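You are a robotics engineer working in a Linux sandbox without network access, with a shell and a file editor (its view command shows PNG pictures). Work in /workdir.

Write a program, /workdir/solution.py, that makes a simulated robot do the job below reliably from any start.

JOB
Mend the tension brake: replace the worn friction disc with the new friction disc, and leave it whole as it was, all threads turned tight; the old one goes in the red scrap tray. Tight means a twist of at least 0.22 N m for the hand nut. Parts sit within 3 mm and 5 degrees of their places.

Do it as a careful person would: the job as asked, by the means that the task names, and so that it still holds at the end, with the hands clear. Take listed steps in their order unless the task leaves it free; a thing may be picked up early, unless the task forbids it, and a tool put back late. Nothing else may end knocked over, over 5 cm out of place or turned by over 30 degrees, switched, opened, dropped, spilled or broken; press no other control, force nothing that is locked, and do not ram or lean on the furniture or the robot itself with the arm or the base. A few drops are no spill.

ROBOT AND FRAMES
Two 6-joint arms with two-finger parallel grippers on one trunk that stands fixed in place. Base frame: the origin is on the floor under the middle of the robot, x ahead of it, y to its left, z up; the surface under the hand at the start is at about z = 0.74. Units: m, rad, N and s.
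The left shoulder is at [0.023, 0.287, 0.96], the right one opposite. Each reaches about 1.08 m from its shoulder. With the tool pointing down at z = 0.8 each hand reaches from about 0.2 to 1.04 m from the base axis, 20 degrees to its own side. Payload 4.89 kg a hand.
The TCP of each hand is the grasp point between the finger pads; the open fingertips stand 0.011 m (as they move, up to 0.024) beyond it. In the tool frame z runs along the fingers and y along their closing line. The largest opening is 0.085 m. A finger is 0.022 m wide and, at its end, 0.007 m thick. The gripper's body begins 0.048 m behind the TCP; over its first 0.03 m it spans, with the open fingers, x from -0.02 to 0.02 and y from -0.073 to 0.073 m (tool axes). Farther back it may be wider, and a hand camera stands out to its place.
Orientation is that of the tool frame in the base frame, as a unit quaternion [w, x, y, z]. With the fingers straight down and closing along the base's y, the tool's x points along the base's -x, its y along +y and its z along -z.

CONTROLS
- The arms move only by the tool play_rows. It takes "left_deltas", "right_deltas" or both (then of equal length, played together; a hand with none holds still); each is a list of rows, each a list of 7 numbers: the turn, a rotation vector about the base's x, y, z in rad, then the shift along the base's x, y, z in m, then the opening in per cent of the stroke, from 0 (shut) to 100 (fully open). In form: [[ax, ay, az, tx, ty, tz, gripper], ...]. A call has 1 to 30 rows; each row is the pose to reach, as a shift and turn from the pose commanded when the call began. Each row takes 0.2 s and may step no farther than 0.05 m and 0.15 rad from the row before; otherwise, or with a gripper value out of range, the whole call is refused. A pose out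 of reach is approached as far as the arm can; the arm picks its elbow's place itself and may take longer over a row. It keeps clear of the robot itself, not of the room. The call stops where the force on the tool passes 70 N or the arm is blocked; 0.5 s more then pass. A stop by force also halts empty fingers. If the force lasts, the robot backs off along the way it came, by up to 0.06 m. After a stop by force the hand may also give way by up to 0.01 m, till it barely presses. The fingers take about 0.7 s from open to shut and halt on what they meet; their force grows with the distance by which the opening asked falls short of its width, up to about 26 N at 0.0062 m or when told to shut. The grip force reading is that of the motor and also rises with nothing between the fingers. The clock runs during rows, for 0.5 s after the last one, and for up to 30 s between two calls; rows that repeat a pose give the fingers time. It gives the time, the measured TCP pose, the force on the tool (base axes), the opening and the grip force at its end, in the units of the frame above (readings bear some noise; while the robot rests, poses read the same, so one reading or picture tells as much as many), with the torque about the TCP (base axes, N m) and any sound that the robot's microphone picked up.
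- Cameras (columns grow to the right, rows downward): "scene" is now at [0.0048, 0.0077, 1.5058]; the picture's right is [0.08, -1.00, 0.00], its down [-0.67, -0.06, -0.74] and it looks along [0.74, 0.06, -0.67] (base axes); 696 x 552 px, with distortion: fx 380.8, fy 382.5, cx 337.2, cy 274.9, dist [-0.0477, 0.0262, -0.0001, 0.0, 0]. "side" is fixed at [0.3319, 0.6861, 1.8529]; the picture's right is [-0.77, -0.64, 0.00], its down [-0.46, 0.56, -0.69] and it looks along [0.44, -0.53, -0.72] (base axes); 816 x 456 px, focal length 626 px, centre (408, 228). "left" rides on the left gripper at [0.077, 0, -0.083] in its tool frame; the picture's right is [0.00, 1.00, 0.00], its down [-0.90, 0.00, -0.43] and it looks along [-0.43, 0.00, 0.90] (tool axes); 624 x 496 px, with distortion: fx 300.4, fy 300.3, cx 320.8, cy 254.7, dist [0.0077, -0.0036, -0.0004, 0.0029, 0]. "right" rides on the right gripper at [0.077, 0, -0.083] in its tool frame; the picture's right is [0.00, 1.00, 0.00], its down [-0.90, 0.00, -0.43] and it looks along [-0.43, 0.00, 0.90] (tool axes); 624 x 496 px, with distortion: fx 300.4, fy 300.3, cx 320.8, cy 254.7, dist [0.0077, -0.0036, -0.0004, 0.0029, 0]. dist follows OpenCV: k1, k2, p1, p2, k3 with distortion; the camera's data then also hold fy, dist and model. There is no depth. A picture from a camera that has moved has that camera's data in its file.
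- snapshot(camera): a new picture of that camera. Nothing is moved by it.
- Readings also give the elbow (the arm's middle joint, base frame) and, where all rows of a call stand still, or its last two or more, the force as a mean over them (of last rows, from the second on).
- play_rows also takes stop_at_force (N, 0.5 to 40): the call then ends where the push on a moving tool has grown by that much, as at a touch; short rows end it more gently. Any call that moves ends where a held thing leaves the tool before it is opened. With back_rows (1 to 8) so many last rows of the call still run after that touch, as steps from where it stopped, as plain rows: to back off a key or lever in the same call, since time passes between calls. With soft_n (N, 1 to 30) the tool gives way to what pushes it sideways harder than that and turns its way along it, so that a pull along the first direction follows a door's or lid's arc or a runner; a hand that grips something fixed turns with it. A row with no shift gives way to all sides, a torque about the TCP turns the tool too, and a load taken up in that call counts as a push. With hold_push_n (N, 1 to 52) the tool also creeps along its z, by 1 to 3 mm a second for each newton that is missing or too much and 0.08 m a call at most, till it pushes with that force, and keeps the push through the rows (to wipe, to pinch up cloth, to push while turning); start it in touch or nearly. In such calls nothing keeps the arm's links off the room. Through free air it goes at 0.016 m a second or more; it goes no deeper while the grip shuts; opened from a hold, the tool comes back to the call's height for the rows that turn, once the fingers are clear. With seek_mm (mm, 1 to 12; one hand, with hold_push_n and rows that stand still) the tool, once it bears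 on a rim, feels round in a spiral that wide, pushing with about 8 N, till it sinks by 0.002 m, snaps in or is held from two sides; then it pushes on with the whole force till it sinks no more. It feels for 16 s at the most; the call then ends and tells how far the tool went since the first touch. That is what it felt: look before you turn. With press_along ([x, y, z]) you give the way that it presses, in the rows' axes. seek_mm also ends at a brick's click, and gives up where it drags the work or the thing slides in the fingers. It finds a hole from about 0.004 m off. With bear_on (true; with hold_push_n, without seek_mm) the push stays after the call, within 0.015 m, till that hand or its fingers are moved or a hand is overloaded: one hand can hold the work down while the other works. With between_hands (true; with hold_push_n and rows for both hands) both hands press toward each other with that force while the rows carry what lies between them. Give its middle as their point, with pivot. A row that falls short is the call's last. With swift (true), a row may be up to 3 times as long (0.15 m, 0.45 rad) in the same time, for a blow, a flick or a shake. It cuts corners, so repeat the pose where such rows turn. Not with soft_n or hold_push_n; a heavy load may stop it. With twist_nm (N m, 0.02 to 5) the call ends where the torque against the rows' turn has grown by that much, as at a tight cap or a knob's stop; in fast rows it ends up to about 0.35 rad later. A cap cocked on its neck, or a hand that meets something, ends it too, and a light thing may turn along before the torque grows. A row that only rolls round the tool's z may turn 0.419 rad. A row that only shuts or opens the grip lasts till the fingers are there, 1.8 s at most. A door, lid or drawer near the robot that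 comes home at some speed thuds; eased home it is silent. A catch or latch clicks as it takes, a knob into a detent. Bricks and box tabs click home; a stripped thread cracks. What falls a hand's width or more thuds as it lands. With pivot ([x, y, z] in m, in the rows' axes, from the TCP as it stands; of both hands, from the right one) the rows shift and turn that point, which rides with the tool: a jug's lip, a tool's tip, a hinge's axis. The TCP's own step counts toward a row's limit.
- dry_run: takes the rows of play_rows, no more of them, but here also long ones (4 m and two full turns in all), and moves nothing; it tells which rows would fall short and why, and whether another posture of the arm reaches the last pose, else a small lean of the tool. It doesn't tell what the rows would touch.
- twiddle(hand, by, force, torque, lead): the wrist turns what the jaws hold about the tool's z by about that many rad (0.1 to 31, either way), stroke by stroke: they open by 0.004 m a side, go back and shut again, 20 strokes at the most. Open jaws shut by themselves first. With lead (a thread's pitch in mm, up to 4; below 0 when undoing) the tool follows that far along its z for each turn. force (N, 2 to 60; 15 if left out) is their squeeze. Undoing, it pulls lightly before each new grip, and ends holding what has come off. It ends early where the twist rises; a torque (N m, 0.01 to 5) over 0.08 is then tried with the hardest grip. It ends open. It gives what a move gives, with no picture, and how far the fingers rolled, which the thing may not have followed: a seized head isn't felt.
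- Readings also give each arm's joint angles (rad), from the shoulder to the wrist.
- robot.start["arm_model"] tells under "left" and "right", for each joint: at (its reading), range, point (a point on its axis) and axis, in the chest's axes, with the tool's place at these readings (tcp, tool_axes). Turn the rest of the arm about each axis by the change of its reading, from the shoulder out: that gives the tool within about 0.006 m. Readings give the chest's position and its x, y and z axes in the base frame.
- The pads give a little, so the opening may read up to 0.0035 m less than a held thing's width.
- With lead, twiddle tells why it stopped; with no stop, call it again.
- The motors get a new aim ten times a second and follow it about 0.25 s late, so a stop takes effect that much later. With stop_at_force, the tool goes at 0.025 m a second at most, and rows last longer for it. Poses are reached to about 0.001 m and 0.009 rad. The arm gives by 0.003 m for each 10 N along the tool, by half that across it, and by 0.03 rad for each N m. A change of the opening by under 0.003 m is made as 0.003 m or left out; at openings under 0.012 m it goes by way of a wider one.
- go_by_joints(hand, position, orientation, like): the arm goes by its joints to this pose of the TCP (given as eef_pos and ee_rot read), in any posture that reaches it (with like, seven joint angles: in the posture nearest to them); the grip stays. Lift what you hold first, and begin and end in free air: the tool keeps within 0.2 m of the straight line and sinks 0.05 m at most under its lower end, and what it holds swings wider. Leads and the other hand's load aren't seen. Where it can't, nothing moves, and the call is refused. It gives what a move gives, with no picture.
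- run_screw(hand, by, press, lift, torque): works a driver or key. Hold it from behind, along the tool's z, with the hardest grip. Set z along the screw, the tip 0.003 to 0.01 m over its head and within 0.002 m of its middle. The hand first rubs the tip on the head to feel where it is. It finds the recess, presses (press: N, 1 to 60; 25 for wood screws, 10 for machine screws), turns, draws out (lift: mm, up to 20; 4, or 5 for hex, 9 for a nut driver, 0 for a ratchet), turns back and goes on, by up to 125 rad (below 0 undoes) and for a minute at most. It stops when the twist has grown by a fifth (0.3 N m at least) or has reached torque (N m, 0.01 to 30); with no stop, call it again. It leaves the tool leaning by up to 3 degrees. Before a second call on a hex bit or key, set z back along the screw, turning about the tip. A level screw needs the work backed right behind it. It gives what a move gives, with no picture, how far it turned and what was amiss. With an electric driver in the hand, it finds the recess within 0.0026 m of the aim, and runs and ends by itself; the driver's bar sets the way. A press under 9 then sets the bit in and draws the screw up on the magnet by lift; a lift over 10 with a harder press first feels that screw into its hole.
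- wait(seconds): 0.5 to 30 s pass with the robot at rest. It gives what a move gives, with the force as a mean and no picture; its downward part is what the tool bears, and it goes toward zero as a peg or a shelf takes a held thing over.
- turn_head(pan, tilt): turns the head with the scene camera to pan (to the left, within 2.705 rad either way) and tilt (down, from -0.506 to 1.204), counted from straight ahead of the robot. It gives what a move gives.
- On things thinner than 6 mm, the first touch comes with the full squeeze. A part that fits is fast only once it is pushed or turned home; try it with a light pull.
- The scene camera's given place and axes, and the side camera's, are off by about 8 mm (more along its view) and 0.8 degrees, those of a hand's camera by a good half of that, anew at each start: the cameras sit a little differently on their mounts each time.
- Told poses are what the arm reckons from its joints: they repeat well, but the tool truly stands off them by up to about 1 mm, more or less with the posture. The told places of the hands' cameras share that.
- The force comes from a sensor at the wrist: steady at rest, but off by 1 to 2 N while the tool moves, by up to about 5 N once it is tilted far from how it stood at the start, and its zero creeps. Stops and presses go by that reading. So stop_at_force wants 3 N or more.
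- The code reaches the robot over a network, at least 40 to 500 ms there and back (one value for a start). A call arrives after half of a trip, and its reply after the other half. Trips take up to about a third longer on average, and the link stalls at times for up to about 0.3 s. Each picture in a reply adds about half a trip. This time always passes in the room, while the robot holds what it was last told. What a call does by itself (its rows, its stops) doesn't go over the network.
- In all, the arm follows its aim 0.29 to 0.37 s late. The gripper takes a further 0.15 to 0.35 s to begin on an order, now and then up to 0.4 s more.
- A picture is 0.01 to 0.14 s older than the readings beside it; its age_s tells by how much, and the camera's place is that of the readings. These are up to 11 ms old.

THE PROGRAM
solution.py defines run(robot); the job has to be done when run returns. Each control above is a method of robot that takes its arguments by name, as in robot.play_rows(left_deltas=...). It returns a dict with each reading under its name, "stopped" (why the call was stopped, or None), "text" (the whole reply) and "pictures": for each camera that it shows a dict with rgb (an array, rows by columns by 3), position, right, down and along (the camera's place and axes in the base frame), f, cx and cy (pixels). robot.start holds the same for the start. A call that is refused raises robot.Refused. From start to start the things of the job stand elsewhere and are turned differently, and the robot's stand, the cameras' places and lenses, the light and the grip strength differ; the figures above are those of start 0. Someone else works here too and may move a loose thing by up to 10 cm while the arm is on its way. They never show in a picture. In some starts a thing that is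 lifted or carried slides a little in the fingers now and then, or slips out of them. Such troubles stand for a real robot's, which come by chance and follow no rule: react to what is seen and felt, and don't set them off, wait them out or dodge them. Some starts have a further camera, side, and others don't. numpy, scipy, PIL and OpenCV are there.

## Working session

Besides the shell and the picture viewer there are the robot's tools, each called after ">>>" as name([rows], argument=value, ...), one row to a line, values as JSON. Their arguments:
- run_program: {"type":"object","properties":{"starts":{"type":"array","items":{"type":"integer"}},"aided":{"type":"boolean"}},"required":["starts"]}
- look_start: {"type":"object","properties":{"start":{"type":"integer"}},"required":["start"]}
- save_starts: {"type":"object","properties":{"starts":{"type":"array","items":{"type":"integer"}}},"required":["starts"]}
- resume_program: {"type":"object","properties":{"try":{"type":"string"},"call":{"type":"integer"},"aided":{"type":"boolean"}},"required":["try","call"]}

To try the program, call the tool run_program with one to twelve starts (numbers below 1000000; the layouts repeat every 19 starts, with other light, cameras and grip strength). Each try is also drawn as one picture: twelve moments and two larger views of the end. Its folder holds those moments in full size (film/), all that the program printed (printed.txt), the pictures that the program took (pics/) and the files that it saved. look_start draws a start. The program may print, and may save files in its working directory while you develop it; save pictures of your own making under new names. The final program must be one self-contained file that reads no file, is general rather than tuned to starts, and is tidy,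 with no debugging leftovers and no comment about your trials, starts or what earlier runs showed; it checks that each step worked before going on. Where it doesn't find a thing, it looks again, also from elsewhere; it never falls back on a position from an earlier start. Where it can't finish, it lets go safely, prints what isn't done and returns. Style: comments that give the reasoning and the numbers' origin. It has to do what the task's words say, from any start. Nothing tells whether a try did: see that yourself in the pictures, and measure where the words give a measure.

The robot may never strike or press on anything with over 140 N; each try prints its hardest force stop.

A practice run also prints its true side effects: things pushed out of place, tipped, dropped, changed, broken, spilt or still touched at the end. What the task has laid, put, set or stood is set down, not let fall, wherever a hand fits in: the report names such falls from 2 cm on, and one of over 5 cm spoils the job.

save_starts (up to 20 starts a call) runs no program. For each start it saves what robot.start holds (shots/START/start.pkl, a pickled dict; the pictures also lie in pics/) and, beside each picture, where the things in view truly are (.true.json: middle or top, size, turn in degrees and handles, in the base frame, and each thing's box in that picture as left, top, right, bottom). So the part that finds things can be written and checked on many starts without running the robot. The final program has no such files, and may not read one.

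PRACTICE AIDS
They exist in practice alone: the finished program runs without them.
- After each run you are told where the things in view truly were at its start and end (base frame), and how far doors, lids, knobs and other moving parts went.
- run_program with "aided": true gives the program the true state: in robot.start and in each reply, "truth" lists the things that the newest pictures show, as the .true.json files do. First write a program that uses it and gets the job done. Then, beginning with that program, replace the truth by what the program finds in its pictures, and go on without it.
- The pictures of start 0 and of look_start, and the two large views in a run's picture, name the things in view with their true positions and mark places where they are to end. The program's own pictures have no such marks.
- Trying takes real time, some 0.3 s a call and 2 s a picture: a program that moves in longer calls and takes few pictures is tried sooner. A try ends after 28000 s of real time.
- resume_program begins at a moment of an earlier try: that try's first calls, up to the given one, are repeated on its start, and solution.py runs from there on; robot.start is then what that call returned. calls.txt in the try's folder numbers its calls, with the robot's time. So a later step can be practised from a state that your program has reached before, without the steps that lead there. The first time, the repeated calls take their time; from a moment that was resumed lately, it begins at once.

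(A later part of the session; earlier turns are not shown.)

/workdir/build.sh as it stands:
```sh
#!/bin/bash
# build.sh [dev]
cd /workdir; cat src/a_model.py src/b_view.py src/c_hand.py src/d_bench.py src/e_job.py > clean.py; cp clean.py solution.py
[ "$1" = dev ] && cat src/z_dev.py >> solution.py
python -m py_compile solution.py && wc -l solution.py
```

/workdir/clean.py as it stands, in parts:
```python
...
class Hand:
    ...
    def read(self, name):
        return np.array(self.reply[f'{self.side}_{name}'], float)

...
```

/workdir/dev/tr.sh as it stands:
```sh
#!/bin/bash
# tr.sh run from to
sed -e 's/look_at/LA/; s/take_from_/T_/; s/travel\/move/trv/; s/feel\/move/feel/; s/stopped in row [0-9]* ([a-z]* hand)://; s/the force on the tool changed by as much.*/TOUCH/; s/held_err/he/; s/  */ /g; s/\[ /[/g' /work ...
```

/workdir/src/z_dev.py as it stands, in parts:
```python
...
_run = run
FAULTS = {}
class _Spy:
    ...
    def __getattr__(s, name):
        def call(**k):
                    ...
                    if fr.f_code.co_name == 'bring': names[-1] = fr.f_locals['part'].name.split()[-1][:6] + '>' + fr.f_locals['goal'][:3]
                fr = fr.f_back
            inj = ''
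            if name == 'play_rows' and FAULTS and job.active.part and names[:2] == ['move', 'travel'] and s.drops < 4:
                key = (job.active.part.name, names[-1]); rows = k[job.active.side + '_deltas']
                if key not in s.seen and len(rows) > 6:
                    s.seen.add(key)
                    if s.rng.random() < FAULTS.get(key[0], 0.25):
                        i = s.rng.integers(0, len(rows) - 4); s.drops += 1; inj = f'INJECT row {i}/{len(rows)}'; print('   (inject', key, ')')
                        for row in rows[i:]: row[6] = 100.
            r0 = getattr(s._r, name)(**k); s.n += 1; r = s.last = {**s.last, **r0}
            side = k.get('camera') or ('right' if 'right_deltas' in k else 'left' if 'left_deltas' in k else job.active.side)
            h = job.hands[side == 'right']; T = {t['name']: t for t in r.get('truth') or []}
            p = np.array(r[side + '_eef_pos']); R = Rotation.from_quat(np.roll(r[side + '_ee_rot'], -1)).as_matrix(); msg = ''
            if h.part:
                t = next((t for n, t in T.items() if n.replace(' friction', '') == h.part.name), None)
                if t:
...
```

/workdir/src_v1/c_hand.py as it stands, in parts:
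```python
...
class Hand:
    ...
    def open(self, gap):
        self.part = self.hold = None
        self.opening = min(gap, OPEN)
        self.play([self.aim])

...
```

>>> run_program(starts=[50,51,52,53,54,55,56,57,58,59,60,61], aided=true)

```text
start 50: the program ran to its end; ended at 685 s after 285 calls; force stops 0; side effects: none; picture: runs/021_start50/film.png
truly, at the start (base frame, m): new friction disc middle [0.81, 0.197, 0.766], turned -8.0 degrees; brake drum middle [0.78, 0.05, 0.804], turned -90.0 degrees; pressure plate middle [0.78, 0.026, 0.827], turned -90.0 degrees; brake spring middle [0.78, 0.05, 0.851], turned -90.0 degrees; thrust collar middle [0.78, 0.05, 0.872], turned -90.0 degrees; hand nut middle [0.78, 0.05, 0.889], turned -90.0 degrees; red scrap tray top [0.87, -0.25, 0.745], turned -90.0 degrees
truly, at the end (base frame, m): new friction disc middle [0.78, 0.05, 0.784], turned -7.0 degrees; brake drum middle [0.78, 0.05, 0.804], turned -92.0 degrees; pressure plate middle [0.781, 0.026, 0.827], turned -89.0 degrees; brake spring middle [0.781, 0.05, 0.851], turned -90.0 degrees; thrust collar middle [0.78, 0.05, 0.872], turned -91.0 degrees; hand nut middle [0.78, 0.05, 0.889], turned -178.0 degrees; worn friction disc middle [0.867, -0.251, 0.749], turned -85.0 degrees; red scrap tray top [0.87, -0.25, 0.745], turned -90.0 degrees
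the pressure plate slipped out of the fingers; trying again
the pressure plate slipped out of the fingers; trying again
hand nut tightened to 0.43 N m
done: the new disc is in, the brake is closed, the worn disc is in the tray

start 51: the program ran to its end; ended at 601 s after 267 calls; force stops 0; side effects: none; picture: runs/021_start51/film.png
truly, at the start (base frame, m): new friction disc middle [0.888, 0.159, 0.766], turned -16.0 degrees; brake drum middle [0.78, -0.05, 0.804], turned -90.0 degrees; pressure plate middle [0.78, -0.074, 0.827], turned -90.0 degrees; brake spring middle [0.78, -0.05, 0.851], turned -90.0 degrees; thrust collar middle [0.78, -0.05, 0.872], turned -90.0 degrees; hand nut middle [0.78, -0.05, 0.889], turned -90.0 degrees; red scrap tray top [0.87, -0.35, 0.745], turned -90.0 degrees
truly, at the end (base frame, m): new friction disc middle [0.78, -0.05, 0.784], turned -15.0 degrees; brake drum middle [0.78, -0.05, 0.804], turned -90.0 degrees; pressure plate middle [0.781, -0.074, 0.827], turned -89.0 degrees; brake spring middle [0.78, -0.051, 0.851], turned -86.0 degrees; thrust collar middle [0.78, -0.05, 0.872], turned -90.0 degrees; hand nut middle [0.78, -0.05, 0.889], turned -176.0 degrees; worn friction disc middle [0.867, -0.349, 0.749], turned -90.0 degrees; red scrap tray top [0.87, -0.35, 0.745], turned -90.0 degrees
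the fingers shut to 0 mm, not on the brake spring; trying again
hand nut tightened to 0.45 N m
done: the new disc is in, the brake is closed, the worn disc is in the tray

start 52: the program ran to its end; ended at 670 s after 283 calls; force stops 0; side effects: none; picture: runs/021_start52/film.png
truly, at the start (base frame, m): new friction disc middle [0.769, 0.205, 0.766], turned 16.0 degrees; brake drum middle [0.78, -0.05, 0.804], turned -90.0 degrees; pressure plate middle [0.78, -0.074, 0.827], turned -90.0 degrees; brake spring middle [0.78, -0.05, 0.851], turned -90.0 degrees; thrust collar middle [0.78, -0.05, 0.872], turned -90.0 degrees; hand nut middle [0.78, -0.05, 0.889], turned -90.0 degrees; red scrap tray top [0.87, -0.35, 0.745], turned -90.0 degrees; disc peg middle [0.769, 0.205, 0.758], turned -74.0 degrees
truly, at the end (base frame, m): new friction disc middle [0.78, -0.05, 0.784], turned 16.0 degrees; brake drum middle [0.78, -0.05, 0.804], turned -87.0 degrees; pressure plate middle [0.78, -0.074, 0.827], turned -90.0 degrees; brake spring middle [0.78, -0.05, 0.851], turned -90.0 degrees; thrust collar middle [0.78, -0.05, 0.872], turned -90.0 degrees; hand nut middle [0.78, -0.05, 0.889], turned -176.0 degrees; worn friction disc middle [0.867, -0.351, 0.749], turned -90.0 degrees; red scrap tray top [0.87, -0.35, 0.745], turned -90.0 degrees
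the fingers shut to 0 mm, not on the brake drum; trying again
the brake drum slipped out of the fingers; trying again
hand nut tightened to 0.53 N m
done: the new disc is in, the brake is closed, the worn disc is in the tray

start 53: the program ran to its end; ended at 654 s after 267 calls; force stops 0; side effects: none; picture: runs/021_start53/film.png
truly, at the start (base frame, m): new friction disc middle [0.851, 0.307, 0.766], turned -2.0 degrees; brake drum middle [0.78, 0.05, 0.804], turned -90.0 degrees; pressure plate middle [0.78, 0.026, 0.827], turned -90.0 degrees; brake spring middle [0.78, 0.05, 0.851], turned -90.0 degrees; thrust collar middle [0.78, 0.05, 0.872], turned -90.0 degrees; hand nut middle [0.78, 0.05, 0.889], turned -90.0 degrees; red scrap tray top [0.87, -0.25, 0.745], turned -90.0 degrees; disc peg middle [0.851, 0.307, 0.758], turned -92.0 degrees; scrap tray middle [0.87, -0.25, 0.757], turned -90.0 degrees
truly, at the end (base frame, m): new friction disc middle [0.78, 0.05, 0.784], turned 1.0 degrees; brake drum middle [0.78, 0.05, 0.804], turned -90.0 degrees; pressure plate middle [0.78, 0.026, 0.827], turned -90.0 degrees; brake spring middle [0.781, 0.05, 0.851], turned -90.0 degrees; thrust collar middle [0.78, 0.05, 0.872], turned -90.0 degrees; hand nut middle [0.78, 0.05, 0.889], turned -171.0 degrees; worn friction disc middle [0.868, -0.25, 0.749], turned -90.0 degrees; red scrap tray top [0.87, -0.25, 0.745], turned -90.0 degrees
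the hand nut has not taken the thread; trying again
hand nut tightened to 0.36 N m
done: the new disc is in, the brake is closed, the worn disc is in the tray

start 54: the program ran to its end; ended at 641 s after 270 calls; force stops 0; side effects: none; picture: runs/021_start54/film.png
truly, at the start (base frame, m): new friction disc middle [0.933, 0.235, 0.766], turned 31.0 degrees; brake drum middle [0.78, 0.05, 0.804], turned -90.0 degrees; pressure plate middle [0.78, 0.026, 0.827], turned -90.0 degrees; brake spring middle [0.78, 0.05, 0.851], turned -90.0 degrees; thrust collar middle [0.78, 0.05, 0.872], turned -90.0 degrees; hand nut middle [0.78, 0.05, 0.889], turned -90.0 degrees; red scrap tray top [0.87, -0.25, 0.745], turned -90.0 degrees
truly, at the end (base frame, m): new friction disc middle [0.78, 0.05, 0.784], turned 30.0 degrees; brake drum middle [0.78, 0.05, 0.804], turned -89.0 degrees; pressure plate middle [0.781, 0.026, 0.827], turned -89.0 degrees; brake spring middle [0.78, 0.05, 0.851], turned -90.0 degrees; thrust collar middle [0.78, 0.05, 0.872], turned -90.0 degrees; hand nut middle [0.78, 0.05, 0.889], turned -174.0 degrees; worn friction disc middle [0.869, -0.25, 0.749], turned -90.0 degrees; red scrap tray top [0.87, -0.25, 0.745], turned -90.0 degrees
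the hand nut has slid in the fingers; trying again
hand nut tightened to 0.45 N m
done: the new disc is in, the brake is closed, the worn disc is in the tray

start 55: the program ran to its end; ended at 611 s after 273 calls; force stops 0; side effects: none; picture: runs/021_start55/film.png
truly, at the start (base frame, m): new friction disc middle [0.791, 0.2, 0.766], turned 4.0 degrees; brake drum middle [0.78, -0.05, 0.804], turned -90.0 degrees; pressure plate middle [0.78, -0.074, 0.827], turned -90.0 degrees; brake spring middle [0.78, -0.05, 0.851], turned -90.0 degrees; thrust collar middle [0.78, -0.05, 0.872], turned -90.0 degrees; hand nut middle [0.78, -0.05, 0.889], turned -90.0 degrees; red scrap tray top [0.87, -0.35, 0.745], turned -90.0 degrees
truly, at the end (base frame, m): new friction disc middle [0.78, -0.05, 0.784], turned 4.0 degrees; brake drum middle [0.78, -0.05, 0.804], turned -90.0 degrees; pressure plate middle [0.78, -0.074, 0.827], turned -90.0 degrees; brake spring middle [0.781, -0.051, 0.851], turned -90.0 degrees; thrust collar middle [0.78, -0.05, 0.872], turned -90.0 degrees; hand nut middle [0.78, -0.05, 0.889], turned -175.0 degrees; worn friction disc middle [0.867, -0.35, 0.749], turned -90.0 degrees; red scrap tray top [0.87, -0.35, 0.745], turned -90.0 degrees
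the pressure plate did not come to its seat; trying again
hand nut tightened to 0.35 N m
done: the new disc is in, the brake is closed, the worn disc is in the tray

start 56: the program ran to its end; ended at 600 s after 266 calls; force stops 0; side effects: none; picture: runs/021_start56/film.png
truly, at the start (base frame, m): new friction disc middle [0.745, 0.236, 0.766], turned -37.0 degrees; brake drum middle [0.78, 0.05, 0.804], turned -90.0 degrees; pressure plate middle [0.78, 0.026, 0.827], turned -90.0 degrees; brake spring middle [0.78, 0.05, 0.851], turned -90.0 degrees; thrust collar middle [0.78, 0.05, 0.872], turned -90.0 degrees; hand nut middle [0.78, 0.05, 0.889], turned -90.0 degrees; red scrap tray top [0.87, -0.25, 0.745], turned -90.0 degrees
truly, at the end (base frame, m): new friction disc middle [0.78, 0.05, 0.784], turned -37.0 degrees; brake drum middle [0.78, 0.05, 0.804], turned -90.0 degrees; pressure plate middle [0.781, 0.026, 0.827], turned -90.0 degrees; brake spring middle [0.781, 0.05, 0.851], turned -90.0 degrees; thrust collar middle [0.78, 0.05, 0.872], turned -90.0 degrees; hand nut middle [0.78, 0.05, 0.889], turned -173.0 degrees; worn friction disc middle [0.867, -0.25, 0.749], turned -90.0 degrees; red scrap tray top [0.87, -0.25, 0.745], turned -90.0 degrees
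the fingers shut to 0 mm, not on the brake drum; trying again
hand nut tightened to 0.37 N m
done: the new disc is in, the brake is closed, the worn disc is in the tray

start 57: the program ran to its end; ended at 645 s after 251 calls; force stops 0; side effects: none; picture: runs/021_start57/film.png
truly, at the start (base frame, m): new friction disc middle [0.903, 0.238, 0.766], turned 31.0 degrees; brake drum middle [0.78, -0.05, 0.804], turned -90.0 degrees; pressure plate middle [0.78, -0.074, 0.827], turned -90.0 degrees; brake spring middle [0.78, -0.05, 0.851], turned -90.0 degrees; thrust collar middle [0.78, -0.05, 0.872], turned -90.0 degrees; hand nut middle [0.78, -0.05, 0.889], turned -90.0 degrees; red scrap tray top [0.87, -0.35, 0.745], turned -90.0 degrees
truly, at the end (base frame, m): new friction disc middle [0.78, -0.05, 0.784], turned 31.0 degrees; brake drum middle [0.78, -0.05, 0.804], turned -90.0 degrees; pressure plate middle [0.78, -0.074, 0.827], turned -90.0 degrees; brake spring middle [0.78, -0.05, 0.851], turned -90.0 degrees; thrust collar middle [0.78, -0.05, 0.872], turned -90.0 degrees; hand nut middle [0.78, -0.05, 0.889], turned 127.0 degrees; worn friction disc middle [0.873, -0.35, 0.749], turned -90.0 degrees; red scrap tray top [0.87, -0.35, 0.745], turned -90.0 degrees
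hand nut tightened to 0.35 N m
done: the new disc is in, the brake is closed, the worn disc is in the tray

start 58: the program ran to its end; ended at 658 s after 251 calls; force stops 0; side effects: none; picture: runs/021_start58/film.png
truly, at the start (base frame, m): new friction disc middle [0.942, 0.38, 0.766], turned -39.0 degrees; brake drum middle [0.83, 0.1, 0.804], turned -90.0 degrees; pressure plate middle [0.83, 0.076, 0.827], turned -90.0 degrees; brake spring middle [0.83, 0.1, 0.851], turned -90.0 degrees; thrust collar middle [0.83, 0.1, 0.872], turned -90.0 degrees; hand nut middle [0.83, 0.1, 0.889], turned -90.0 degrees; red scrap tray top [0.92, -0.2, 0.745], turned -90.0 degrees
truly, at the end (base frame, m): new friction disc middle [0.83, 0.1, 0.784], turned -39.0 degrees; brake drum middle [0.83, 0.1, 0.804], turned -90.0 degrees; pressure plate middle [0.83, 0.076, 0.827], turned -89.0 degrees; brake spring middle [0.83, 0.1, 0.851], turned -99.0 degrees; thrust collar middle [0.83, 0.1, 0.872], turned -90.0 degrees; hand nut middle [0.83, 0.1, 0.889], turned -175.0 degrees; worn friction disc middle [0.92, -0.203, 0.749], turned -90.0 degrees; red scrap tray top [0.92, -0.2, 0.745], turned -90.0 degrees
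hand nut tightened to 0.36 N m
done: the new disc is in, the brake is closed, the worn disc is in the tray

start 59: the program ran to its end; ended at 604 s after 252 calls; force stops 0; side effects: none; picture: runs/021_start59/film.png
truly, at the start (base frame, m): new friction disc middle [0.848, 0.423, 0.766], turned 28.0 degrees; brake drum middle [0.88, 0.15, 0.804], turned -90.0 degrees; pressure plate middle [0.88, 0.126, 0.827], turned -90.0 degrees; brake spring middle [0.88, 0.15, 0.851], turned -90.0 degrees; thrust collar middle [0.88, 0.15, 0.872], turned -90.0 degrees; hand nut middle [0.88, 0.15, 0.889], turned -90.0 degrees; red scrap tray top [0.97, -0.15, 0.745], turned -90.0 degrees
truly, at the end (base frame, m): new friction disc middle [0.88, 0.15, 0.784], turned 28.0 degrees; brake drum middle [0.88, 0.15, 0.804], turned -90.0 degrees; pressure plate middle [0.88, 0.126, 0.827], turned -89.0 degrees; brake spring middle [0.88, 0.15, 0.851], turned -90.0 degrees; thrust collar middle [0.88, 0.15, 0.872], turned -90.0 degrees; hand nut middle [0.88, 0.15, 0.889], turned -176.0 degrees; worn friction disc middle [0.967, -0.151, 0.749], turned -90.0 degrees; red scrap tray top [0.97, -0.15, 0.745], turned -90.0 degrees
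hand nut tightened to 0.38 N m
done: the new disc is in, the brake is closed, the worn disc is in the tray

start 60: the program ran to its end; ended at 565 s after 255 calls; force stops 0; side effects: none; picture: runs/021_start60/film.png
truly, at the start (base frame, m): new friction disc middle [0.755, 0.201, 0.766], turned -16.0 degrees; brake drum middle [0.78, 0.05, 0.804], turned -90.0 degrees; pressure plate middle [0.78, 0.026, 0.827], turned -90.0 degrees; brake spring middle [0.78, 0.05, 0.851], turned -90.0 degrees; thrust collar middle [0.78, 0.05, 0.872], turned -90.0 degrees; hand nut middle [0.78, 0.05, 0.889], turned -90.0 degrees; red scrap tray top [0.87, -0.25, 0.745], turned -90.0 degrees; disc peg middle [0.755, 0.201, 0.758], turned -106.0 degrees
truly, at the end (base frame, m): new friction disc middle [0.78, 0.05, 0.784], turned -16.0 degrees; brake drum middle [0.78, 0.05, 0.804], turned -91.0 degrees; pressure plate middle [0.781, 0.026, 0.827], turned -90.0 degrees; brake spring middle [0.78, 0.05, 0.851], turned -90.0 degrees; thrust collar middle [0.78, 0.05, 0.872], turned -90.0 degrees; hand nut middle [0.78, 0.05, 0.889], turned -178.0 degrees; worn friction disc middle [0.87, -0.252, 0.749], turned -90.0 degrees; red scrap tray top [0.87, -0.25, 0.745], turned -90.0 degrees
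hand nut tightened to 0.34 N m
done: the new disc is in, the brake is closed, the worn disc is in the tray

start 61: the program ran to its end; ended at 642 s after 268 calls; force stops 0; side effects: none; picture: runs/021_start61/film.png
truly, at the start (base frame, m): new friction disc middle [0.731, 0.309, 0.766], turned -40.0 degrees; brake drum middle [0.78, 0.05, 0.804], turned -90.0 degrees; pressure plate middle [0.78, 0.026, 0.827], turned -90.0 degrees; brake spring middle [0.78, 0.05, 0.851], turned -90.0 degrees; thrust collar middle [0.78, 0.05, 0.872], turned -90.0 degrees; hand nut middle [0.78, 0.05, 0.889], turned -90.0 degrees; red scrap tray top [0.87, -0.25, 0.745], turned -90.0 degrees; disc peg middle [0.731, 0.309, 0.758], turned -130.0 degrees
truly, at the end (base frame, m): new friction disc middle [0.78, 0.05, 0.784], turned -40.0 degrees; brake drum middle [0.78, 0.05, 0.804], turned -88.0 degrees; pressure plate middle [0.78, 0.026, 0.827], turned -90.0 degrees; brake spring middle [0.781, 0.05, 0.851], turned -90.0 degrees; thrust collar middle [0.78, 0.05, 0.872], turned -90.0 degrees; hand nut middle [0.78, 0.05, 0.889], turned -172.0 degrees; worn friction disc middle [0.869, -0.25, 0.749], turned -91.0 degrees; red scrap tray top [0.87, -0.25, 0.745], turned -90.0 degrees
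the pressure plate slipped out of the fingers; trying again
hand nut tightened to 0.38 N m
done: the new disc is in, the brake is closed, the worn disc is in the tray
```

```bash
cd /workdir && show(){ n=$(grep -n "recover/wait" runs/$1/trace.txt | sed -n "${2}p" | cut -d: -f1); echo == $1; dev/tr.sh $1 $((n-$3)) $((n+$4)) 185; }; show 021_start53 1 8 1; show 021_start55 1 7 1; show 021_start51 1 5 0; show 021_start52 1 5 0;  show 021_start52 2 2 0; show 021_start50 1 2 0; show 021_start50 2 2 0; show 021_start54 1 5 0; show 021_start61 1 2 0
```

```text
== 021_start53
197 479.3 l nut>spi/T_bench/see_held/look [647.7 50.3 767.8] f [0.1, 0.0, 0.5] tz 0.03 gap 0.0411 he [-1.7 -0.4 -0.3] tilt 0 yaw -101.0 
198 481.8 l nut>spi/T_bench/lift_off/feel [647.8 50.4 787.8] f [0.3, -0.2, -0.8] tz 0.0 gap 0.0411 he [-0.4 0.5 -0.3] tilt 0 yaw -101.0 
199 485.3 l nut>spi/thread_on/trv [782.2 50.4 940.4] f [0.5, 0.4, -0.7] tz 0.01 gap 0.0408 he [0.2 -0.5 -3.9] tilt 1 yaw -101.0 
200 485.3 l nut>spi/thread_on/see_held/look [782.2 50.4 940.4] f [0.5, 0.4, -0.7] tz 0.01 gap 0.0408 he [0.2 -0.5 -3.9] tilt 1 yaw -101.0 
201 487.5 l nut>spi/thread_on/feel [782.4 50.1 920.7] f [0.4, 0.3, 0.1] tz 0.01 gap 0.0408 he [-0. -0.2 -3.2] tilt 1 yaw -101.0 
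202 489.4 l nut>spi/thread_on/screw_on [782.3 49.8 919.1] f [-1.6, 0.6, 5.4] tz 0.03 gap 0.0408 he [0.1 0.1 -3.6] tilt 5 yaw -101.0 
203 492.0 l nut>spi/thread_on/screw_on/roll [779.2 49.6 918.8] f [-7.3, -0.8, 3.1] tz 0.02 gap 0.0408 he [-0.4 0.2 -3.3] tilt 3 yaw 93.0 
204 494.9 l nut>spi/thread_on/screw_on/engaged/feel [782.3 50. 925. ] f [0.3, 0.1, -0.3] tz 0.0 gap 0.0408 he [-0.7 -0.3 -3.5] tilt 4 yaw 92.0 
205 497.1 l nut>spi/recover/wait [782.4 50. 925. ] f [0.1, 0.2, -0.2] tz -0.01 gap 0.0408 he [-0.8 -0.3 -3.5] tilt 4 yaw 92.0 
206 498.8 l nut>spi/recover/lift_off/feel [782.4 49.8 938.7] f [0.3, 0.2, -0.2] tz -0.01 gap 0.0408 he [0.2 -0.1 -3.2] tilt 4 yaw 92.0 
== 021_start55
157 368.9 l plate>spi/thread_on/trv [781.8 -50.1 946.9] f [0.0, 0.2, -1.5] tz -0.02 gap 0.0301 he [0.7 0.3 -0.7] tilt 0 yaw -90.0 
158 368.9 l plate>spi/thread_on/see_held/look [781.8 -50.1 946.9] f [0.0, 0.2, -1.5] tz -0.02 gap 0.0301 he [0.7 0.3 -0.7] tilt 0 yaw -90.0 
159 371.0 l plate>spi/thread_on/feel [782. -50.2 926.9] f [0.8, -0.4, -2.0] tz 0.0 gap 0.0301 he [0.5 0.4 -0.7] tilt 0 yaw -90.0 
160 373.5 l plate>spi/thread_on/feel [781.8 -50.2 913.3] f [-2.6, 0.3, -0.5] tz 0.0 gap 0.0301 he [0.8 0.3 -1.1] tilt 3 yaw -90.0 
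161 374.8 l plate>spi/thread_on/feel [781.6 -50.4 910.3] f [0.2, -0.4, 1.3] tz -0.01 gap 0.0301 he [-0.1 0.6 -1.1] tilt 5 yaw -90.0 [" TOUCH
162 375.9 l plate>spi/thread_on/feel [781.6 -50.4 910.3] f [0.4, -0.2, 1.4] tz 0.0 gap 0.0301 he [-0.1 0.6 -1.1] tilt 5 yaw -90.0 [" TOUCH
163 377.1 l plate>spi/thread_on/feel [781.6 -50.4 910.3] f [0.3, 0.1, 1.8] tz -0.01 gap 0.0301 he [-0.1 0.6 -1.1] tilt 5 yaw -90.0 [" TOUCH
164 379.1 l plate>spi/recover/wait [781.6 -50.4 910.3] f [0.8, 0.1, 0.9] tz -0.01 gap 0.0301 he [-0.1 0.6 -1.1] tilt 5 yaw -90.0 
165 381.6 l plate>spi/recover/lift_off/feel [782.4 -50.5 946.3] f [0.6, -0.1, -2.6] tz -0.02 gap 0.0301 he [0.1 0.7 -1.1] tilt 5 yaw -90.0 
== 021_start51
167 382.8 l spring>spi/locate/close_up/LA/look [640.4 -170.4 844.8] f [-0.2, 0.9, 0.0] tz -0.01 gap 0.0851 
168 385.2 l spring>spi/T_bench/trv [645.4 -170.2 812.8] f [-0.4, 0.5, -0.1] tz 0.01 gap 0.0374 
169 387.9 l spring>spi/T_bench/feel [645. -170.1 772.9] f [-0.2, 0.9, 0.0] tz 0.0 gap 0.0374 
170 389.4 l spring>spi/T_bench/grasp [645. -170.1 772.9] f [-0.1, 1.0, 0.3] tz 0.0 gap 0.0 
171 390.8 l spring>spi/T_bench/grasp [645. -170.1 772.9] f [0.1, 0.7, 0.0] tz 0.0 gap 0.0 
172 392.9 l spring>spi/recover/wait [645. -170.1 772.9] f [-0.2, 1.0, 0.3] tz 0.0 gap 0.0 
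== 021_start52
139 349.6 l drum>spi/T_bench/trv [639.3 130.3 821.7] f [0.0, 1.1, 0.7] tz -0.2 gap 0.0544 
140 350.9 l drum>spi/T_bench/settle/move [638.4 131.1 821.8] f [-0.3, 1.2, 1.0] tz -0.18 gap 0.0544 
141 353.8 l drum>spi/T_bench/feel [638.2 131.3 782.2] f [-0.6, 1.0, 1.6] tz -0.17 gap 0.0544 
142 356.0 l drum>spi/T_bench/grasp [638.1 131.4 782.1] f [-0.5, 1.1, 1.1] tz -0.18 gap 0.0 
143 357.6 l drum>spi/T_bench/grasp [638.1 131.4 782.1] f [-0.2, 0.9, 1.2] tz -0.16 gap 0.0 
144 359.8 l drum>spi/recover/wait [638.1 131.4 782.1] f [-0.3, 1.3, 1.2] tz -0.2 gap 0.0 
== 021_start52
157 387.3 l drum>spi/T_bench/lift_off/feel [704.5 94.8 801.6] f [-0.4, 1.4, -2.1] tz -0.21 gap 0.038 he [-0.2 -0.8 -0.8] tilt 0 yaw -88.0 
158 388.8 l drum>spi/thread_on/trv [724. 54.1 846.7] f [-0.6, 1.5, 0.9] tz -0.23 gap 0.0104 he [-10.7 24.8 -65.9] tilt 0 yaw -88.0 [' the held thing left the tool; the commanded pose is
159 391.0 l drum>spi/recover/wait [724.3 54. 846.9] f [-0.3, 1.4, 0.6] tz -0.21 gap 0.0 
== 021_start50
95 219.2 l plate>ben/T_spindle/lift_off/feel [780.3 50.5 946.6] f [-0.1, 0.0, -2.5] tz 0.0 gap 0.03 he [-0.3 0.5 -1.4] tilt 0 yaw -90.0 
96 224.0 l plate>ben/park/set_down/trv [660.3 -145. 798.9] f [-0.8, 0.4, -0.1] tz 0.02 gap 0.0 he [-1.3 2. -25.7] tilt 0 yaw -90.0 [' the held thing left the tool; the commanded pose is
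97 226.2 l plate>ben/recover/wait [660.3 -145. 799. ] f [-0.6, 0.6, -0.1] tz 0.01 gap 0.0 
== 021_start50
109 271.4 l plate>ben/T_bench/see_held/look [658.8 -143.1 773.9] f [-0.5, 0.2, 0.3] tz 0.0 gap 0.03 he [0.2 0.1 -0.7] tilt 0 yaw -90.0 
110 273.3 l plate>ben/T_bench/lift_off/feel [659. -143.1 792.5] f [0.0, 0.1, -0.1] tz -0.01 gap 0.0 he [-0.2 0.1 -19.3] tilt 0 yaw -90.0 [' the held thing left the tool; the commanded p
111 275.4 l plate>ben/recover/wait [659. -143.1 792.5] f [-0.1, 0.0, -0.3] tz -0.02 gap 0.0 
== 021_start54
200 478.1 l nut>spi/T_bench/lift_off/feel [649.4 52.2 788.3] f [-0.2, -0.1, -0.4] tz -0.02 gap 0.0412 he [-1.1 -0.2 -0.8] tilt 0 yaw -101.0 
201 481.5 l nut>spi/thread_on/trv [782.9 51. 940.3] f [-0.2, -0.1, -0.2] tz -0.01 gap 0.0407 he [-0.6 0. -13.8] tilt 0 yaw -100.0 
202 482.7 l nut>spi/thread_on/settle/move [782.8 49.6 941.6] f [-0.2, -0.3, -0.2] tz -0.01 gap 0.0407 he [-0.6 0.4 -14.1] tilt 1 yaw -100.0 
203 483.9 l nut>spi/thread_on/settle/move [781.7 50.7 941.4] f [0.2, -0.2, -0.2] tz 0.0 gap 0.0407 he [-0.5 0.3 -13.9] tilt 1 yaw -100.0 
204 483.9 l nut>spi/thread_on/see_held/look [781.7 50.7 941.4] f [0.2, -0.2, -0.2] tz 0.0 gap 0.0407 he [-0.5 0.3 -13.9] tilt 1 yaw -100.0 
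205 486.6 l nut>spi/recover/wait [781.7 50.7 941.4] f [0.2, -0.2, -0.3] tz -0.01 gap 0.0407 he [-0.5 0.3 -13.9] tilt 1 yaw -100.0 
== 021_start61
158 384.6 l plate>spi/T_bench/lift_off/feel [661.2 -145.2 793. ] f [0.0, -0.3, -2.2] tz -0.02 gap 0.03 he [-0.2 0.1 0.2] tilt 0 yaw -90.0 
159 386.6 l plate>spi/thread_on/trv [701.3 -79.2 845.2] f [-0.4, -0.3, -0.1] tz 0.0 gap 0.0 he [-15.2 -22.8 -72. ] tilt 0 yaw -95.0 [' the held thing left the tool; the commanded pose i
160 388.7 l plate>spi/recover/wait [701.3 -79.2 845.2] f [-0.3, -0.4, 0.2] tz 0.0 gap 0.0 
```

```bash
cd /workdir && python - <<'E'
from dev.ed import *
p='src/z_dev.py'; s=open(p).read()
s=sub(s,"FAULTS = {}","FAULTS = {'brake drum': .1, 'worn disc': .6}")
s=sub(s,"i = s.rng.integers(0, len(rows) - 4); s.drops += 1;","i = s.rng.integers(0, len(rows) - 4); i = len(rows) - 4 if key[0] == 'worn disc' else i; s.drops += 1;")
open(p,'w').write(s)
E
./build.sh dev
```

```text
1514 solution.py
```

>>> run_program(starts=[28,62,63,64,65,66,67,68,69,70,71,72], aided=true)

```text
start 28: the program ran to its end; ended at 780 s after 283 calls; force stops 0; side effects: none; picture: runs/022_start28/film.png
truly, at the start (base frame, m): new friction disc middle [0.8, 0.258, 0.766], turned -34.0 degrees; brake drum middle [0.78, -0.05, 0.804], turned -90.0 degrees; pressure plate middle [0.78, -0.074, 0.827], turned -90.0 degrees; brake spring middle [0.78, -0.05, 0.851], turned -90.0 degrees; thrust collar middle [0.78, -0.05, 0.872], turned -90.0 degrees; hand nut middle [0.78, -0.05, 0.889], turned -90.0 degrees; red scrap tray top [0.87, -0.35, 0.745], turned -90.0 degrees
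truly, at the end (base frame, m): new friction disc middle [0.78, -0.05, 0.784], turned -33.0 degrees; brake drum middle [0.78, -0.05, 0.804], turned -90.0 degrees; pressure plate middle [0.781, -0.074, 0.827], turned -90.0 degrees; brake spring middle [0.78, -0.051, 0.851], turned -90.0 degrees; thrust collar middle [0.78, -0.05, 0.872], turned -61.0 degrees; hand nut middle [0.78, -0.05, 0.889], turned -174.0 degrees; worn friction disc middle [0.866, -0.338, 0.749], turned -90.0 degrees; red scrap tray top [0.87, -0.35, 0.745], turned -90.0 degrees
   (inject ('pressure plate', 'plate>ben') )
the pressure plate slipped out of the fingers; trying again
   (inject ('worn disc', 'disc>tra') )
the worn disc slipped out of the fingers; trying again
   (inject ('thrust collar', 'collar>spi') )
the thrust collar slipped out of the fingers; trying again
hand nut tightened to 0.40 N m
done: the new disc is in, the brake is closed, the worn disc is in the tray

start 62: the program ran to its end; ended at 1037 s after 282 calls; force stops 0; side effects: none; picture: runs/022_start62/film.png
truly, at the start (base frame, m): new friction disc middle [0.78, 0.164, 0.766], turned 36.0 degrees; brake drum middle [0.78, 0.0, 0.804], turned -90.0 degrees; pressure plate middle [0.78, -0.024, 0.827], turned -90.0 degrees; brake spring middle [0.78, 0.0, 0.851], turned -90.0 degrees; thrust collar middle [0.78, 0.0, 0.872], turned -90.0 degrees; hand nut middle [0.78, 0.0, 0.889], turned -90.0 degrees; red scrap tray top [0.87, -0.3, 0.745], turned -90.0 degrees; disc peg middle [0.78, 0.164, 0.758], turned -54.0 degrees
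truly, at the end (base frame, m): new friction disc middle [0.78, 0.0, 0.784], turned 36.0 degrees; brake drum middle [0.78, 0.0, 0.804], turned -103.0 degrees; pressure plate middle [0.543, 0.177, 0.76], turned -110.0 degrees; brake spring middle [0.661, 0.09, 0.756], turned -90.0 degrees; thrust collar middle [0.659, -0.09, 0.745], turned -90.0 degrees; hand nut middle [0.646, 0.0, 0.751], turned -104.0 degrees; worn friction disc middle [0.861, -0.303, 0.749], turned -90.0 degrees; red scrap tray top [0.87, -0.3, 0.745], turned -90.0 degrees
   (inject ('pressure plate', 'plate>ben') )
the pressure plate slipped out of the fingers; trying again
the hand met something on its way to the pressure plate; trying again
   (inject ('worn disc', 'disc>tra') )
the worn disc slipped out of the fingers; trying again
the fingers shut to 0 mm, not on the brake drum; trying again
stopped: the pressure plate was not found
not done: fit the pressure plate; fit the brake spring; fit the thrust collar; fit the hand nut; see that the brake is whole

start 63: the program ran to its end; ended at 703 s after 309 calls; force stops 0; side effects: none; picture: runs/022_start63/film.png
truly, at the start (base frame, m): new friction disc middle [0.88, 0.221, 0.766], turned -18.0 degrees; brake drum middle [0.78, -0.05, 0.804], turned -90.0 degrees; pressure plate middle [0.78, -0.074, 0.827], turned -90.0 degrees; brake spring middle [0.78, -0.05, 0.851], turned -90.0 degrees; thrust collar middle [0.78, -0.05, 0.872], turned -90.0 degrees; hand nut middle [0.78, -0.05, 0.889], turned -90.0 degrees; red scrap tray top [0.87, -0.35, 0.745], turned -90.0 degrees
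truly, at the end (base frame, m): new friction disc middle [0.78, -0.05, 0.784], turned -17.0 degrees; brake drum middle [0.78, -0.05, 0.804], turned -89.0 degrees; pressure plate middle [0.781, -0.074, 0.827], turned -89.0 degrees; brake spring middle [0.78, -0.05, 0.851], turned -90.0 degrees; thrust collar middle [0.78, -0.05, 0.872], turned -90.0 degrees; hand nut middle [0.78, -0.05, 0.889], turned -117.0 degrees; worn friction disc middle [0.869, -0.348, 0.749], turned -91.0 degrees; red scrap tray top [0.87, -0.35, 0.745], turned -90.0 degrees
the brake drum slipped out of the fingers; trying again
the brake drum slipped out of the fingers; trying again
   (inject ('pressure plate', 'plate>spi') )
the pressure plate slipped out of the fingers; trying again
hand nut tightened to 0.35 N m
done: the new disc is in, the brake is closed, the worn disc is in the tray

start 64: the program ran to its end; ended at 770 s after 329 calls; force stops 0; side effects: none; picture: runs/022_start64/film.png
truly, at the start (base frame, m): new friction disc middle [0.902, 0.291, 0.766], turned -14.0 degrees; brake drum middle [0.83, 0.15, 0.804], turned -90.0 degrees; pressure plate middle [0.83, 0.126, 0.827], turned -90.0 degrees; brake spring middle [0.83, 0.15, 0.851], turned -90.0 degrees; thrust collar middle [0.83, 0.15, 0.872], turned -90.0 degrees; hand nut middle [0.83, 0.15, 0.889], turned -90.0 degrees; red scrap tray top [0.92, -0.15, 0.745], turned -90.0 degrees
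truly, at the end (base frame, m): new friction disc middle [0.83, 0.15, 0.784], turned -14.0 degrees; brake drum middle [0.83, 0.15, 0.804], turned -90.0 degrees; pressure plate middle [0.83, 0.126, 0.827], turned -89.0 degrees; brake spring middle [0.83, 0.15, 0.851], turned 104.0 degrees; thrust collar middle [0.83, 0.15, 0.872], turned -30.0 degrees; hand nut middle [0.83, 0.15, 0.889], turned -23.0 degrees; worn friction disc middle [0.919, -0.151, 0.749], turned -90.0 degrees; red scrap tray top [0.92, -0.15, 0.745], turned -90.0 degrees
   (inject ('hand nut', 'nut>ben') )
the hand nut slipped out of the fingers; trying again
   (inject ('thrust collar', 'collar>ben') )
the thrust collar slipped out of the fingers; trying again
   (inject ('brake spring', 'spring>ben') )
the brake spring slipped out of the fingers; trying again
   (inject ('pressure plate', 'plate>ben') )
the pressure plate slipped out of the fingers; trying again
hand nut tightened to 0.41 N m
done: the new disc is in, the brake is closed, the worn disc is in the tray

start 65: the program ran to its end; ended at 476 s after 222 calls; force stops 0; side effects: tb spring on the floor; picture: runs/022_start65/film.png
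truly, at the start (base frame, m): new friction disc middle [0.755, 0.324, 0.766], turned -5.0 degrees; brake drum middle [0.78, 0.15, 0.804], turned -90.0 degrees; pressure plate middle [0.78, 0.126, 0.827], turned -90.0 degrees; brake spring middle [0.78, 0.15, 0.851], turned -90.0 degrees; thrust collar middle [0.78, 0.15, 0.872], turned -90.0 degrees; hand nut middle [0.78, 0.15, 0.889], turned -90.0 degrees; red scrap tray top [0.87, -0.15, 0.745], turned -90.0 degrees; disc peg middle [0.755, 0.324, 0.758], turned -95.0 degrees; scrap tray middle [0.87, -0.15, 0.757], turned -90.0 degrees
truly, at the end (base frame, m): new friction disc middle [0.755, 0.324, 0.766], turned -5.0 degrees; brake drum middle [0.78, 0.15, 0.804], turned -90.0 degrees; pressure plate middle [0.78, 0.126, 0.827], turned -90.0 degrees; brake spring middle [0.249, 0.03, 0.011], turned -174.0 degrees; thrust collar middle [0.66, 0.06, 0.745], turned -90.0 degrees; hand nut middle [0.645, 0.15, 0.751], turned -103.0 degrees; red scrap tray top [0.87, -0.15, 0.745], turned -90.0 degrees
   (inject ('brake spring', 'spring>ben') )
the brake spring slipped out of the fingers; trying again
stopped: the brake spring was not found
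not done: take the brake spring off; take the pressure plate off; take the brake drum off; put the worn disc in the scrap tray; fit the new disc; fit the brake drum; fit the pressure plate; fit the brake spring; fit the thrust collar; fit the hand nut; see that the brake is whole

start 66: the program ran to its end; ended at 636 s after 279 calls; force stops 0; side effects: none; picture: runs/022_start66/film.png
truly, at the start (base frame, m): new friction disc middle [0.8, 0.258, 0.766], turned -34.0 degrees; brake drum middle [0.78, -0.05, 0.804], turned -90.0 degrees; pressure plate middle [0.78, -0.074, 0.827], turned -90.0 degrees; brake spring middle [0.78, -0.05, 0.851], turned -90.0 degrees; thrust collar middle [0.78, -0.05, 0.872], turned -90.0 degrees; hand nut middle [0.78, -0.05, 0.889], turned -90.0 degrees; red scrap tray top [0.87, -0.35, 0.745], turned -90.0 degrees; disc peg middle [0.8, 0.258, 0.758], turned -124.0 degrees
truly, at the end (base frame, m): new friction disc middle [0.78, -0.05, 0.784], turned -34.0 degrees; brake drum middle [0.78, -0.05, 0.804], turned -89.0 degrees; pressure plate middle [0.78, -0.074, 0.827], turned -91.0 degrees; brake spring middle [0.781, -0.051, 0.851], turned -90.0 degrees; thrust collar middle [0.78, -0.05, 0.872], turned -85.0 degrees; hand nut middle [0.78, -0.05, 0.889], turned -174.0 degrees; worn friction disc middle [0.866, -0.348, 0.749], turned -85.0 degrees; red scrap tray top [0.87, -0.35, 0.745], turned -90.0 degrees
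the brake drum slipped out of the fingers; trying again
   (inject ('pressure plate', 'plate>spi') )
the pressure plate slipped out of the fingers; trying again
hand nut tightened to 0.43 N m
done: the new disc is in, the brake is closed, the worn disc is in the tray

start 67: the program ran to its end; ended at 851 s after 353 calls; force stops 0; side effects: none; picture: runs/022_start67/film.png
truly, at the start (base frame, m): new friction disc middle [0.833, 0.24, 0.766], turned 21.0 degrees; brake drum middle [0.78, -0.05, 0.804], turned -90.0 degrees; pressure plate middle [0.78, -0.074, 0.827], turned -90.0 degrees; brake spring middle [0.78, -0.05, 0.851], turned -90.0 degrees; thrust collar middle [0.78, -0.05, 0.872], turned -90.0 degrees; hand nut middle [0.78, -0.05, 0.889], turned -90.0 degrees; red scrap tray top [0.87, -0.35, 0.745], turned -90.0 degrees
truly, at the end (base frame, m): new friction disc middle [0.78, -0.05, 0.784], turned 22.0 degrees; brake drum middle [0.78, -0.05, 0.804], turned -84.0 degrees; pressure plate middle [0.781, -0.074, 0.827], turned -89.0 degrees; brake spring middle [0.782, -0.05, 0.851], turned -90.0 degrees; thrust collar middle [0.78, -0.05, 0.872], turned -90.0 degrees; hand nut middle [0.78, -0.05, 0.889], turned -170.0 degrees; worn friction disc middle [0.869, -0.35, 0.749], turned -90.0 degrees; red scrap tray top [0.87, -0.35, 0.745], turned -90.0 degrees
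   (inject ('hand nut', 'nut>ben') )
the hand nut slipped out of the fingers; trying again
the pressure plate slipped out of the fingers; trying again
the fingers shut to 0 mm, not on the pressure plate; trying again
the brake drum has slid in the fingers; trying again
the brake drum slipped out of the fingers; trying again
   (inject ('pressure plate', 'plate>spi') )
the pressure plate slipped out of the fingers; trying again
   (inject ('hand nut', 'nut>spi') )
the hand nut slipped out of the fingers; trying again
hand nut tightened to 0.36 N m
done: the new disc is in, the brake is closed, the worn disc is in the tray

start 68: the program ran to its end; ended at 945 s after 360 calls; force stops 0; side effects: none; picture: runs/022_start68/film.png
truly, at the start (base frame, m): new friction disc middle [0.788, 0.291, 0.766], turned -9.0 degrees; brake drum middle [0.78, 0.0, 0.804], turned -90.0 degrees; pressure plate middle [0.78, -0.024, 0.827], turned -90.0 degrees; brake spring middle [0.78, 0.0, 0.851], turned -90.0 degrees; thrust collar middle [0.78, 0.0, 0.872], turned -90.0 degrees; hand nut middle [0.78, 0.0, 0.889], turned -90.0 degrees; red scrap tray top [0.87, -0.3, 0.745], turned -90.0 degrees
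truly, at the end (base frame, m): new friction disc middle [0.78, 0.0, 0.784], turned -9.0 degrees; brake drum middle [0.78, 0.0, 0.804], turned -90.0 degrees; pressure plate middle [0.781, -0.024, 0.827], turned -89.0 degrees; brake spring middle [0.78, 0.0, 0.851], turned 108.0 degrees; thrust collar middle [0.78, 0.0, 0.872], turned -90.0 degrees; hand nut middle [0.78, 0.0, 0.889], turned -158.0 degrees; worn friction disc middle [0.873, -0.285, 0.749], turned -91.0 degrees; red scrap tray top [0.87, -0.3, 0.745], turned -90.0 degrees
   (inject ('hand nut', 'nut>ben') )
the hand nut slipped out of the fingers; trying again
   (inject ('brake spring', 'spring>ben') )
the brake spring slipped out of the fingers; trying again
   (inject ('worn disc', 'disc>tra') )
the worn disc slipped out of the fingers; trying again
   (inject ('hand nut', 'nut>spi') )
the hand nut slipped out of the fingers; trying again
hand nut tightened to 0.34 N m
done: the new disc is in, the brake is closed, the worn disc is in the tray

start 69: the program ran to its end; ended at 719 s after 312 calls; force stops 0; side effects: none; picture: runs/022_start69/film.png
truly, at the start (base frame, m): new friction disc middle [0.81, 0.197, 0.766], turned -8.0 degrees; brake drum middle [0.78, 0.05, 0.804], turned -90.0 degrees; pressure plate middle [0.78, 0.026, 0.827], turned -90.0 degrees; brake spring middle [0.78, 0.05, 0.851], turned -90.0 degrees; thrust collar middle [0.78, 0.05, 0.872], turned -90.0 degrees; hand nut middle [0.78, 0.05, 0.889], turned -90.0 degrees; red scrap tray top [0.87, -0.25, 0.745], turned -90.0 degrees
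truly, at the end (base frame, m): new friction disc middle [0.78, 0.05, 0.784], turned 14.0 degrees; brake drum middle [0.78, 0.05, 0.804], turned -90.0 degrees; pressure plate middle [0.781, 0.026, 0.827], turned -89.0 degrees; brake spring middle [0.779, 0.05, 0.851], turned -102.0 degrees; thrust collar middle [0.78, 0.05, 0.872], turned -90.0 degrees; hand nut middle [0.78, 0.05, 0.889], turned -176.0 degrees; worn friction disc middle [0.869, -0.254, 0.749], turned -90.0 degrees; red scrap tray top [0.87, -0.25, 0.745], turned -90.0 degrees
   (inject ('brake spring', 'spring>ben') )
the brake spring slipped out of the fingers; trying again
   (inject ('worn disc', 'disc>tra') )
the worn disc slipped out of the fingers; trying again
   (inject ('new disc', 'disc>spi') )
the new disc slipped out of the fingers; trying again
   (inject ('pressure plate', 'plate>spi') )
the pressure plate slipped out of the fingers; trying again
hand nut tightened to 0.34 N m
done: the new disc is in, the brake is closed, the worn disc is in the tray

start 70: the program ran to its end; ended at 678 s after 292 calls; force stops 0; side effects: none; picture: runs/022_start70/film.png
truly, at the start (base frame, m): new friction disc middle [0.888, 0.159, 0.766], turned -16.0 degrees; brake drum middle [0.78, -0.05, 0.804], turned -90.0 degrees; pressure plate middle [0.78, -0.074, 0.827], turned -90.0 degrees; brake spring middle [0.78, -0.05, 0.851], turned -90.0 degrees; thrust collar middle [0.78, -0.05, 0.872], turned -90.0 degrees; hand nut middle [0.78, -0.05, 0.889], turned -90.0 degrees; red scrap tray top [0.87, -0.35, 0.745], turned -90.0 degrees
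truly, at the end (base frame, m): new friction disc middle [0.78, -0.05, 0.784], turned -16.0 degrees; brake drum middle [0.78, -0.05, 0.804], turned -90.0 degrees; pressure plate middle [0.78, -0.074, 0.827], turned -90.0 degrees; brake spring middle [0.781, -0.05, 0.851], turned -37.0 degrees; thrust collar middle [0.78, -0.05, 0.872], turned -90.0 degrees; hand nut middle [0.78, -0.05, 0.889], turned -166.0 degrees; worn friction disc middle [0.867, -0.349, 0.749], turned -89.0 degrees; red scrap tray top [0.87, -0.35, 0.745], turned -90.0 degrees
   (inject ('hand nut', 'nut>ben') )
the hand nut slipped out of the fingers; trying again
   (inject ('brake spring', 'spring>spi') )
the brake spring slipped out of the fingers; trying again
hand nut tightened to 0.40 N m
done: the new disc is in, the brake is closed, the worn disc is in the tray

start 71: the program ran to its end; ended at 762 s after 335 calls; force stops 0; side effects: none; picture: runs/022_start71/film.png
truly, at the start (base frame, m): new friction disc middle [0.769, 0.205, 0.766], turned 16.0 degrees; brake drum middle [0.78, -0.05, 0.804], turned -90.0 degrees; pressure plate middle [0.78, -0.074, 0.827], turned -90.0 degrees; brake spring middle [0.78, -0.05, 0.851], turned -90.0 degrees; thrust collar middle [0.78, -0.05, 0.872], turned -90.0 degrees; hand nut middle [0.78, -0.05, 0.889], turned -90.0 degrees; red scrap tray top [0.87, -0.35, 0.745], turned -90.0 degrees; disc peg middle [0.769, 0.205, 0.758], turned -74.0 degrees
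truly, at the end (base frame, m): new friction disc middle [0.78, -0.05, 0.784], turned 15.0 degrees; brake drum middle [0.78, -0.05, 0.804], turned -90.0 degrees; pressure plate middle [0.78, -0.074, 0.827], turned -90.0 degrees; brake spring middle [0.779, -0.05, 0.851], turned 88.0 degrees; thrust collar middle [0.78, -0.05, 0.872], turned -45.0 degrees; hand nut middle [0.78, -0.05, 0.889], turned 136.0 degrees; worn friction disc middle [0.871, -0.35, 0.749], turned -90.0 degrees; red scrap tray top [0.87, -0.35, 0.745], turned -90.0 degrees
   (inject ('hand nut', 'nut>ben') )
the hand nut slipped out of the fingers; trying again
   (inject ('brake spring', 'spring>spi') )
the brake spring slipped out of the fingers; trying again
   (inject ('thrust collar', 'collar>spi') )
the thrust collar slipped out of the fingers; trying again
   (inject ('hand nut', 'nut>spi') )
the hand nut slipped out of the fingers; trying again
hand nut tightened to 0.36 N m
done: the new disc is in, the brake is closed, the worn disc is in the tray

start 72: the program ran to its end; ended at 668 s after 257 calls; force stops 0; side effects: none; picture: runs/022_start72/film.png
truly, at the start (base frame, m): new friction disc middle [0.851, 0.307, 0.766], turned -2.0 degrees; brake drum middle [0.78, 0.05, 0.804], turned -90.0 degrees; pressure plate middle [0.78, 0.026, 0.827], turned -90.0 degrees; brake spring middle [0.78, 0.05, 0.851], turned -90.0 degrees; thrust collar middle [0.78, 0.05, 0.872], turned -90.0 degrees; hand nut middle [0.78, 0.05, 0.889], turned -90.0 degrees; red scrap tray top [0.87, -0.25, 0.745], turned -90.0 degrees
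truly, at the end (base frame, m): new friction disc middle [0.78, 0.05, 0.784], turned -5.0 degrees; brake drum middle [0.78, 0.05, 0.804], turned -90.0 degrees; pressure plate middle [0.78, 0.026, 0.827], turned -90.0 degrees; brake spring middle [0.78, 0.05, 0.851], turned -90.0 degrees; thrust collar middle [0.78, 0.05, 0.872], turned -90.0 degrees; hand nut middle [0.78, 0.05, 0.889], turned -175.0 degrees; worn friction disc middle [0.879, -0.24, 0.749], turned -83.0 degrees; red scrap tray top [0.87, -0.25, 0.745], turned -90.0 degrees
   (inject ('worn disc', 'disc>tra') )
the worn disc slipped out of the fingers; trying again
hand nut tightened to 0.34 N m
done: the new disc is in, the brake is closed, the worn disc is in the tray
```

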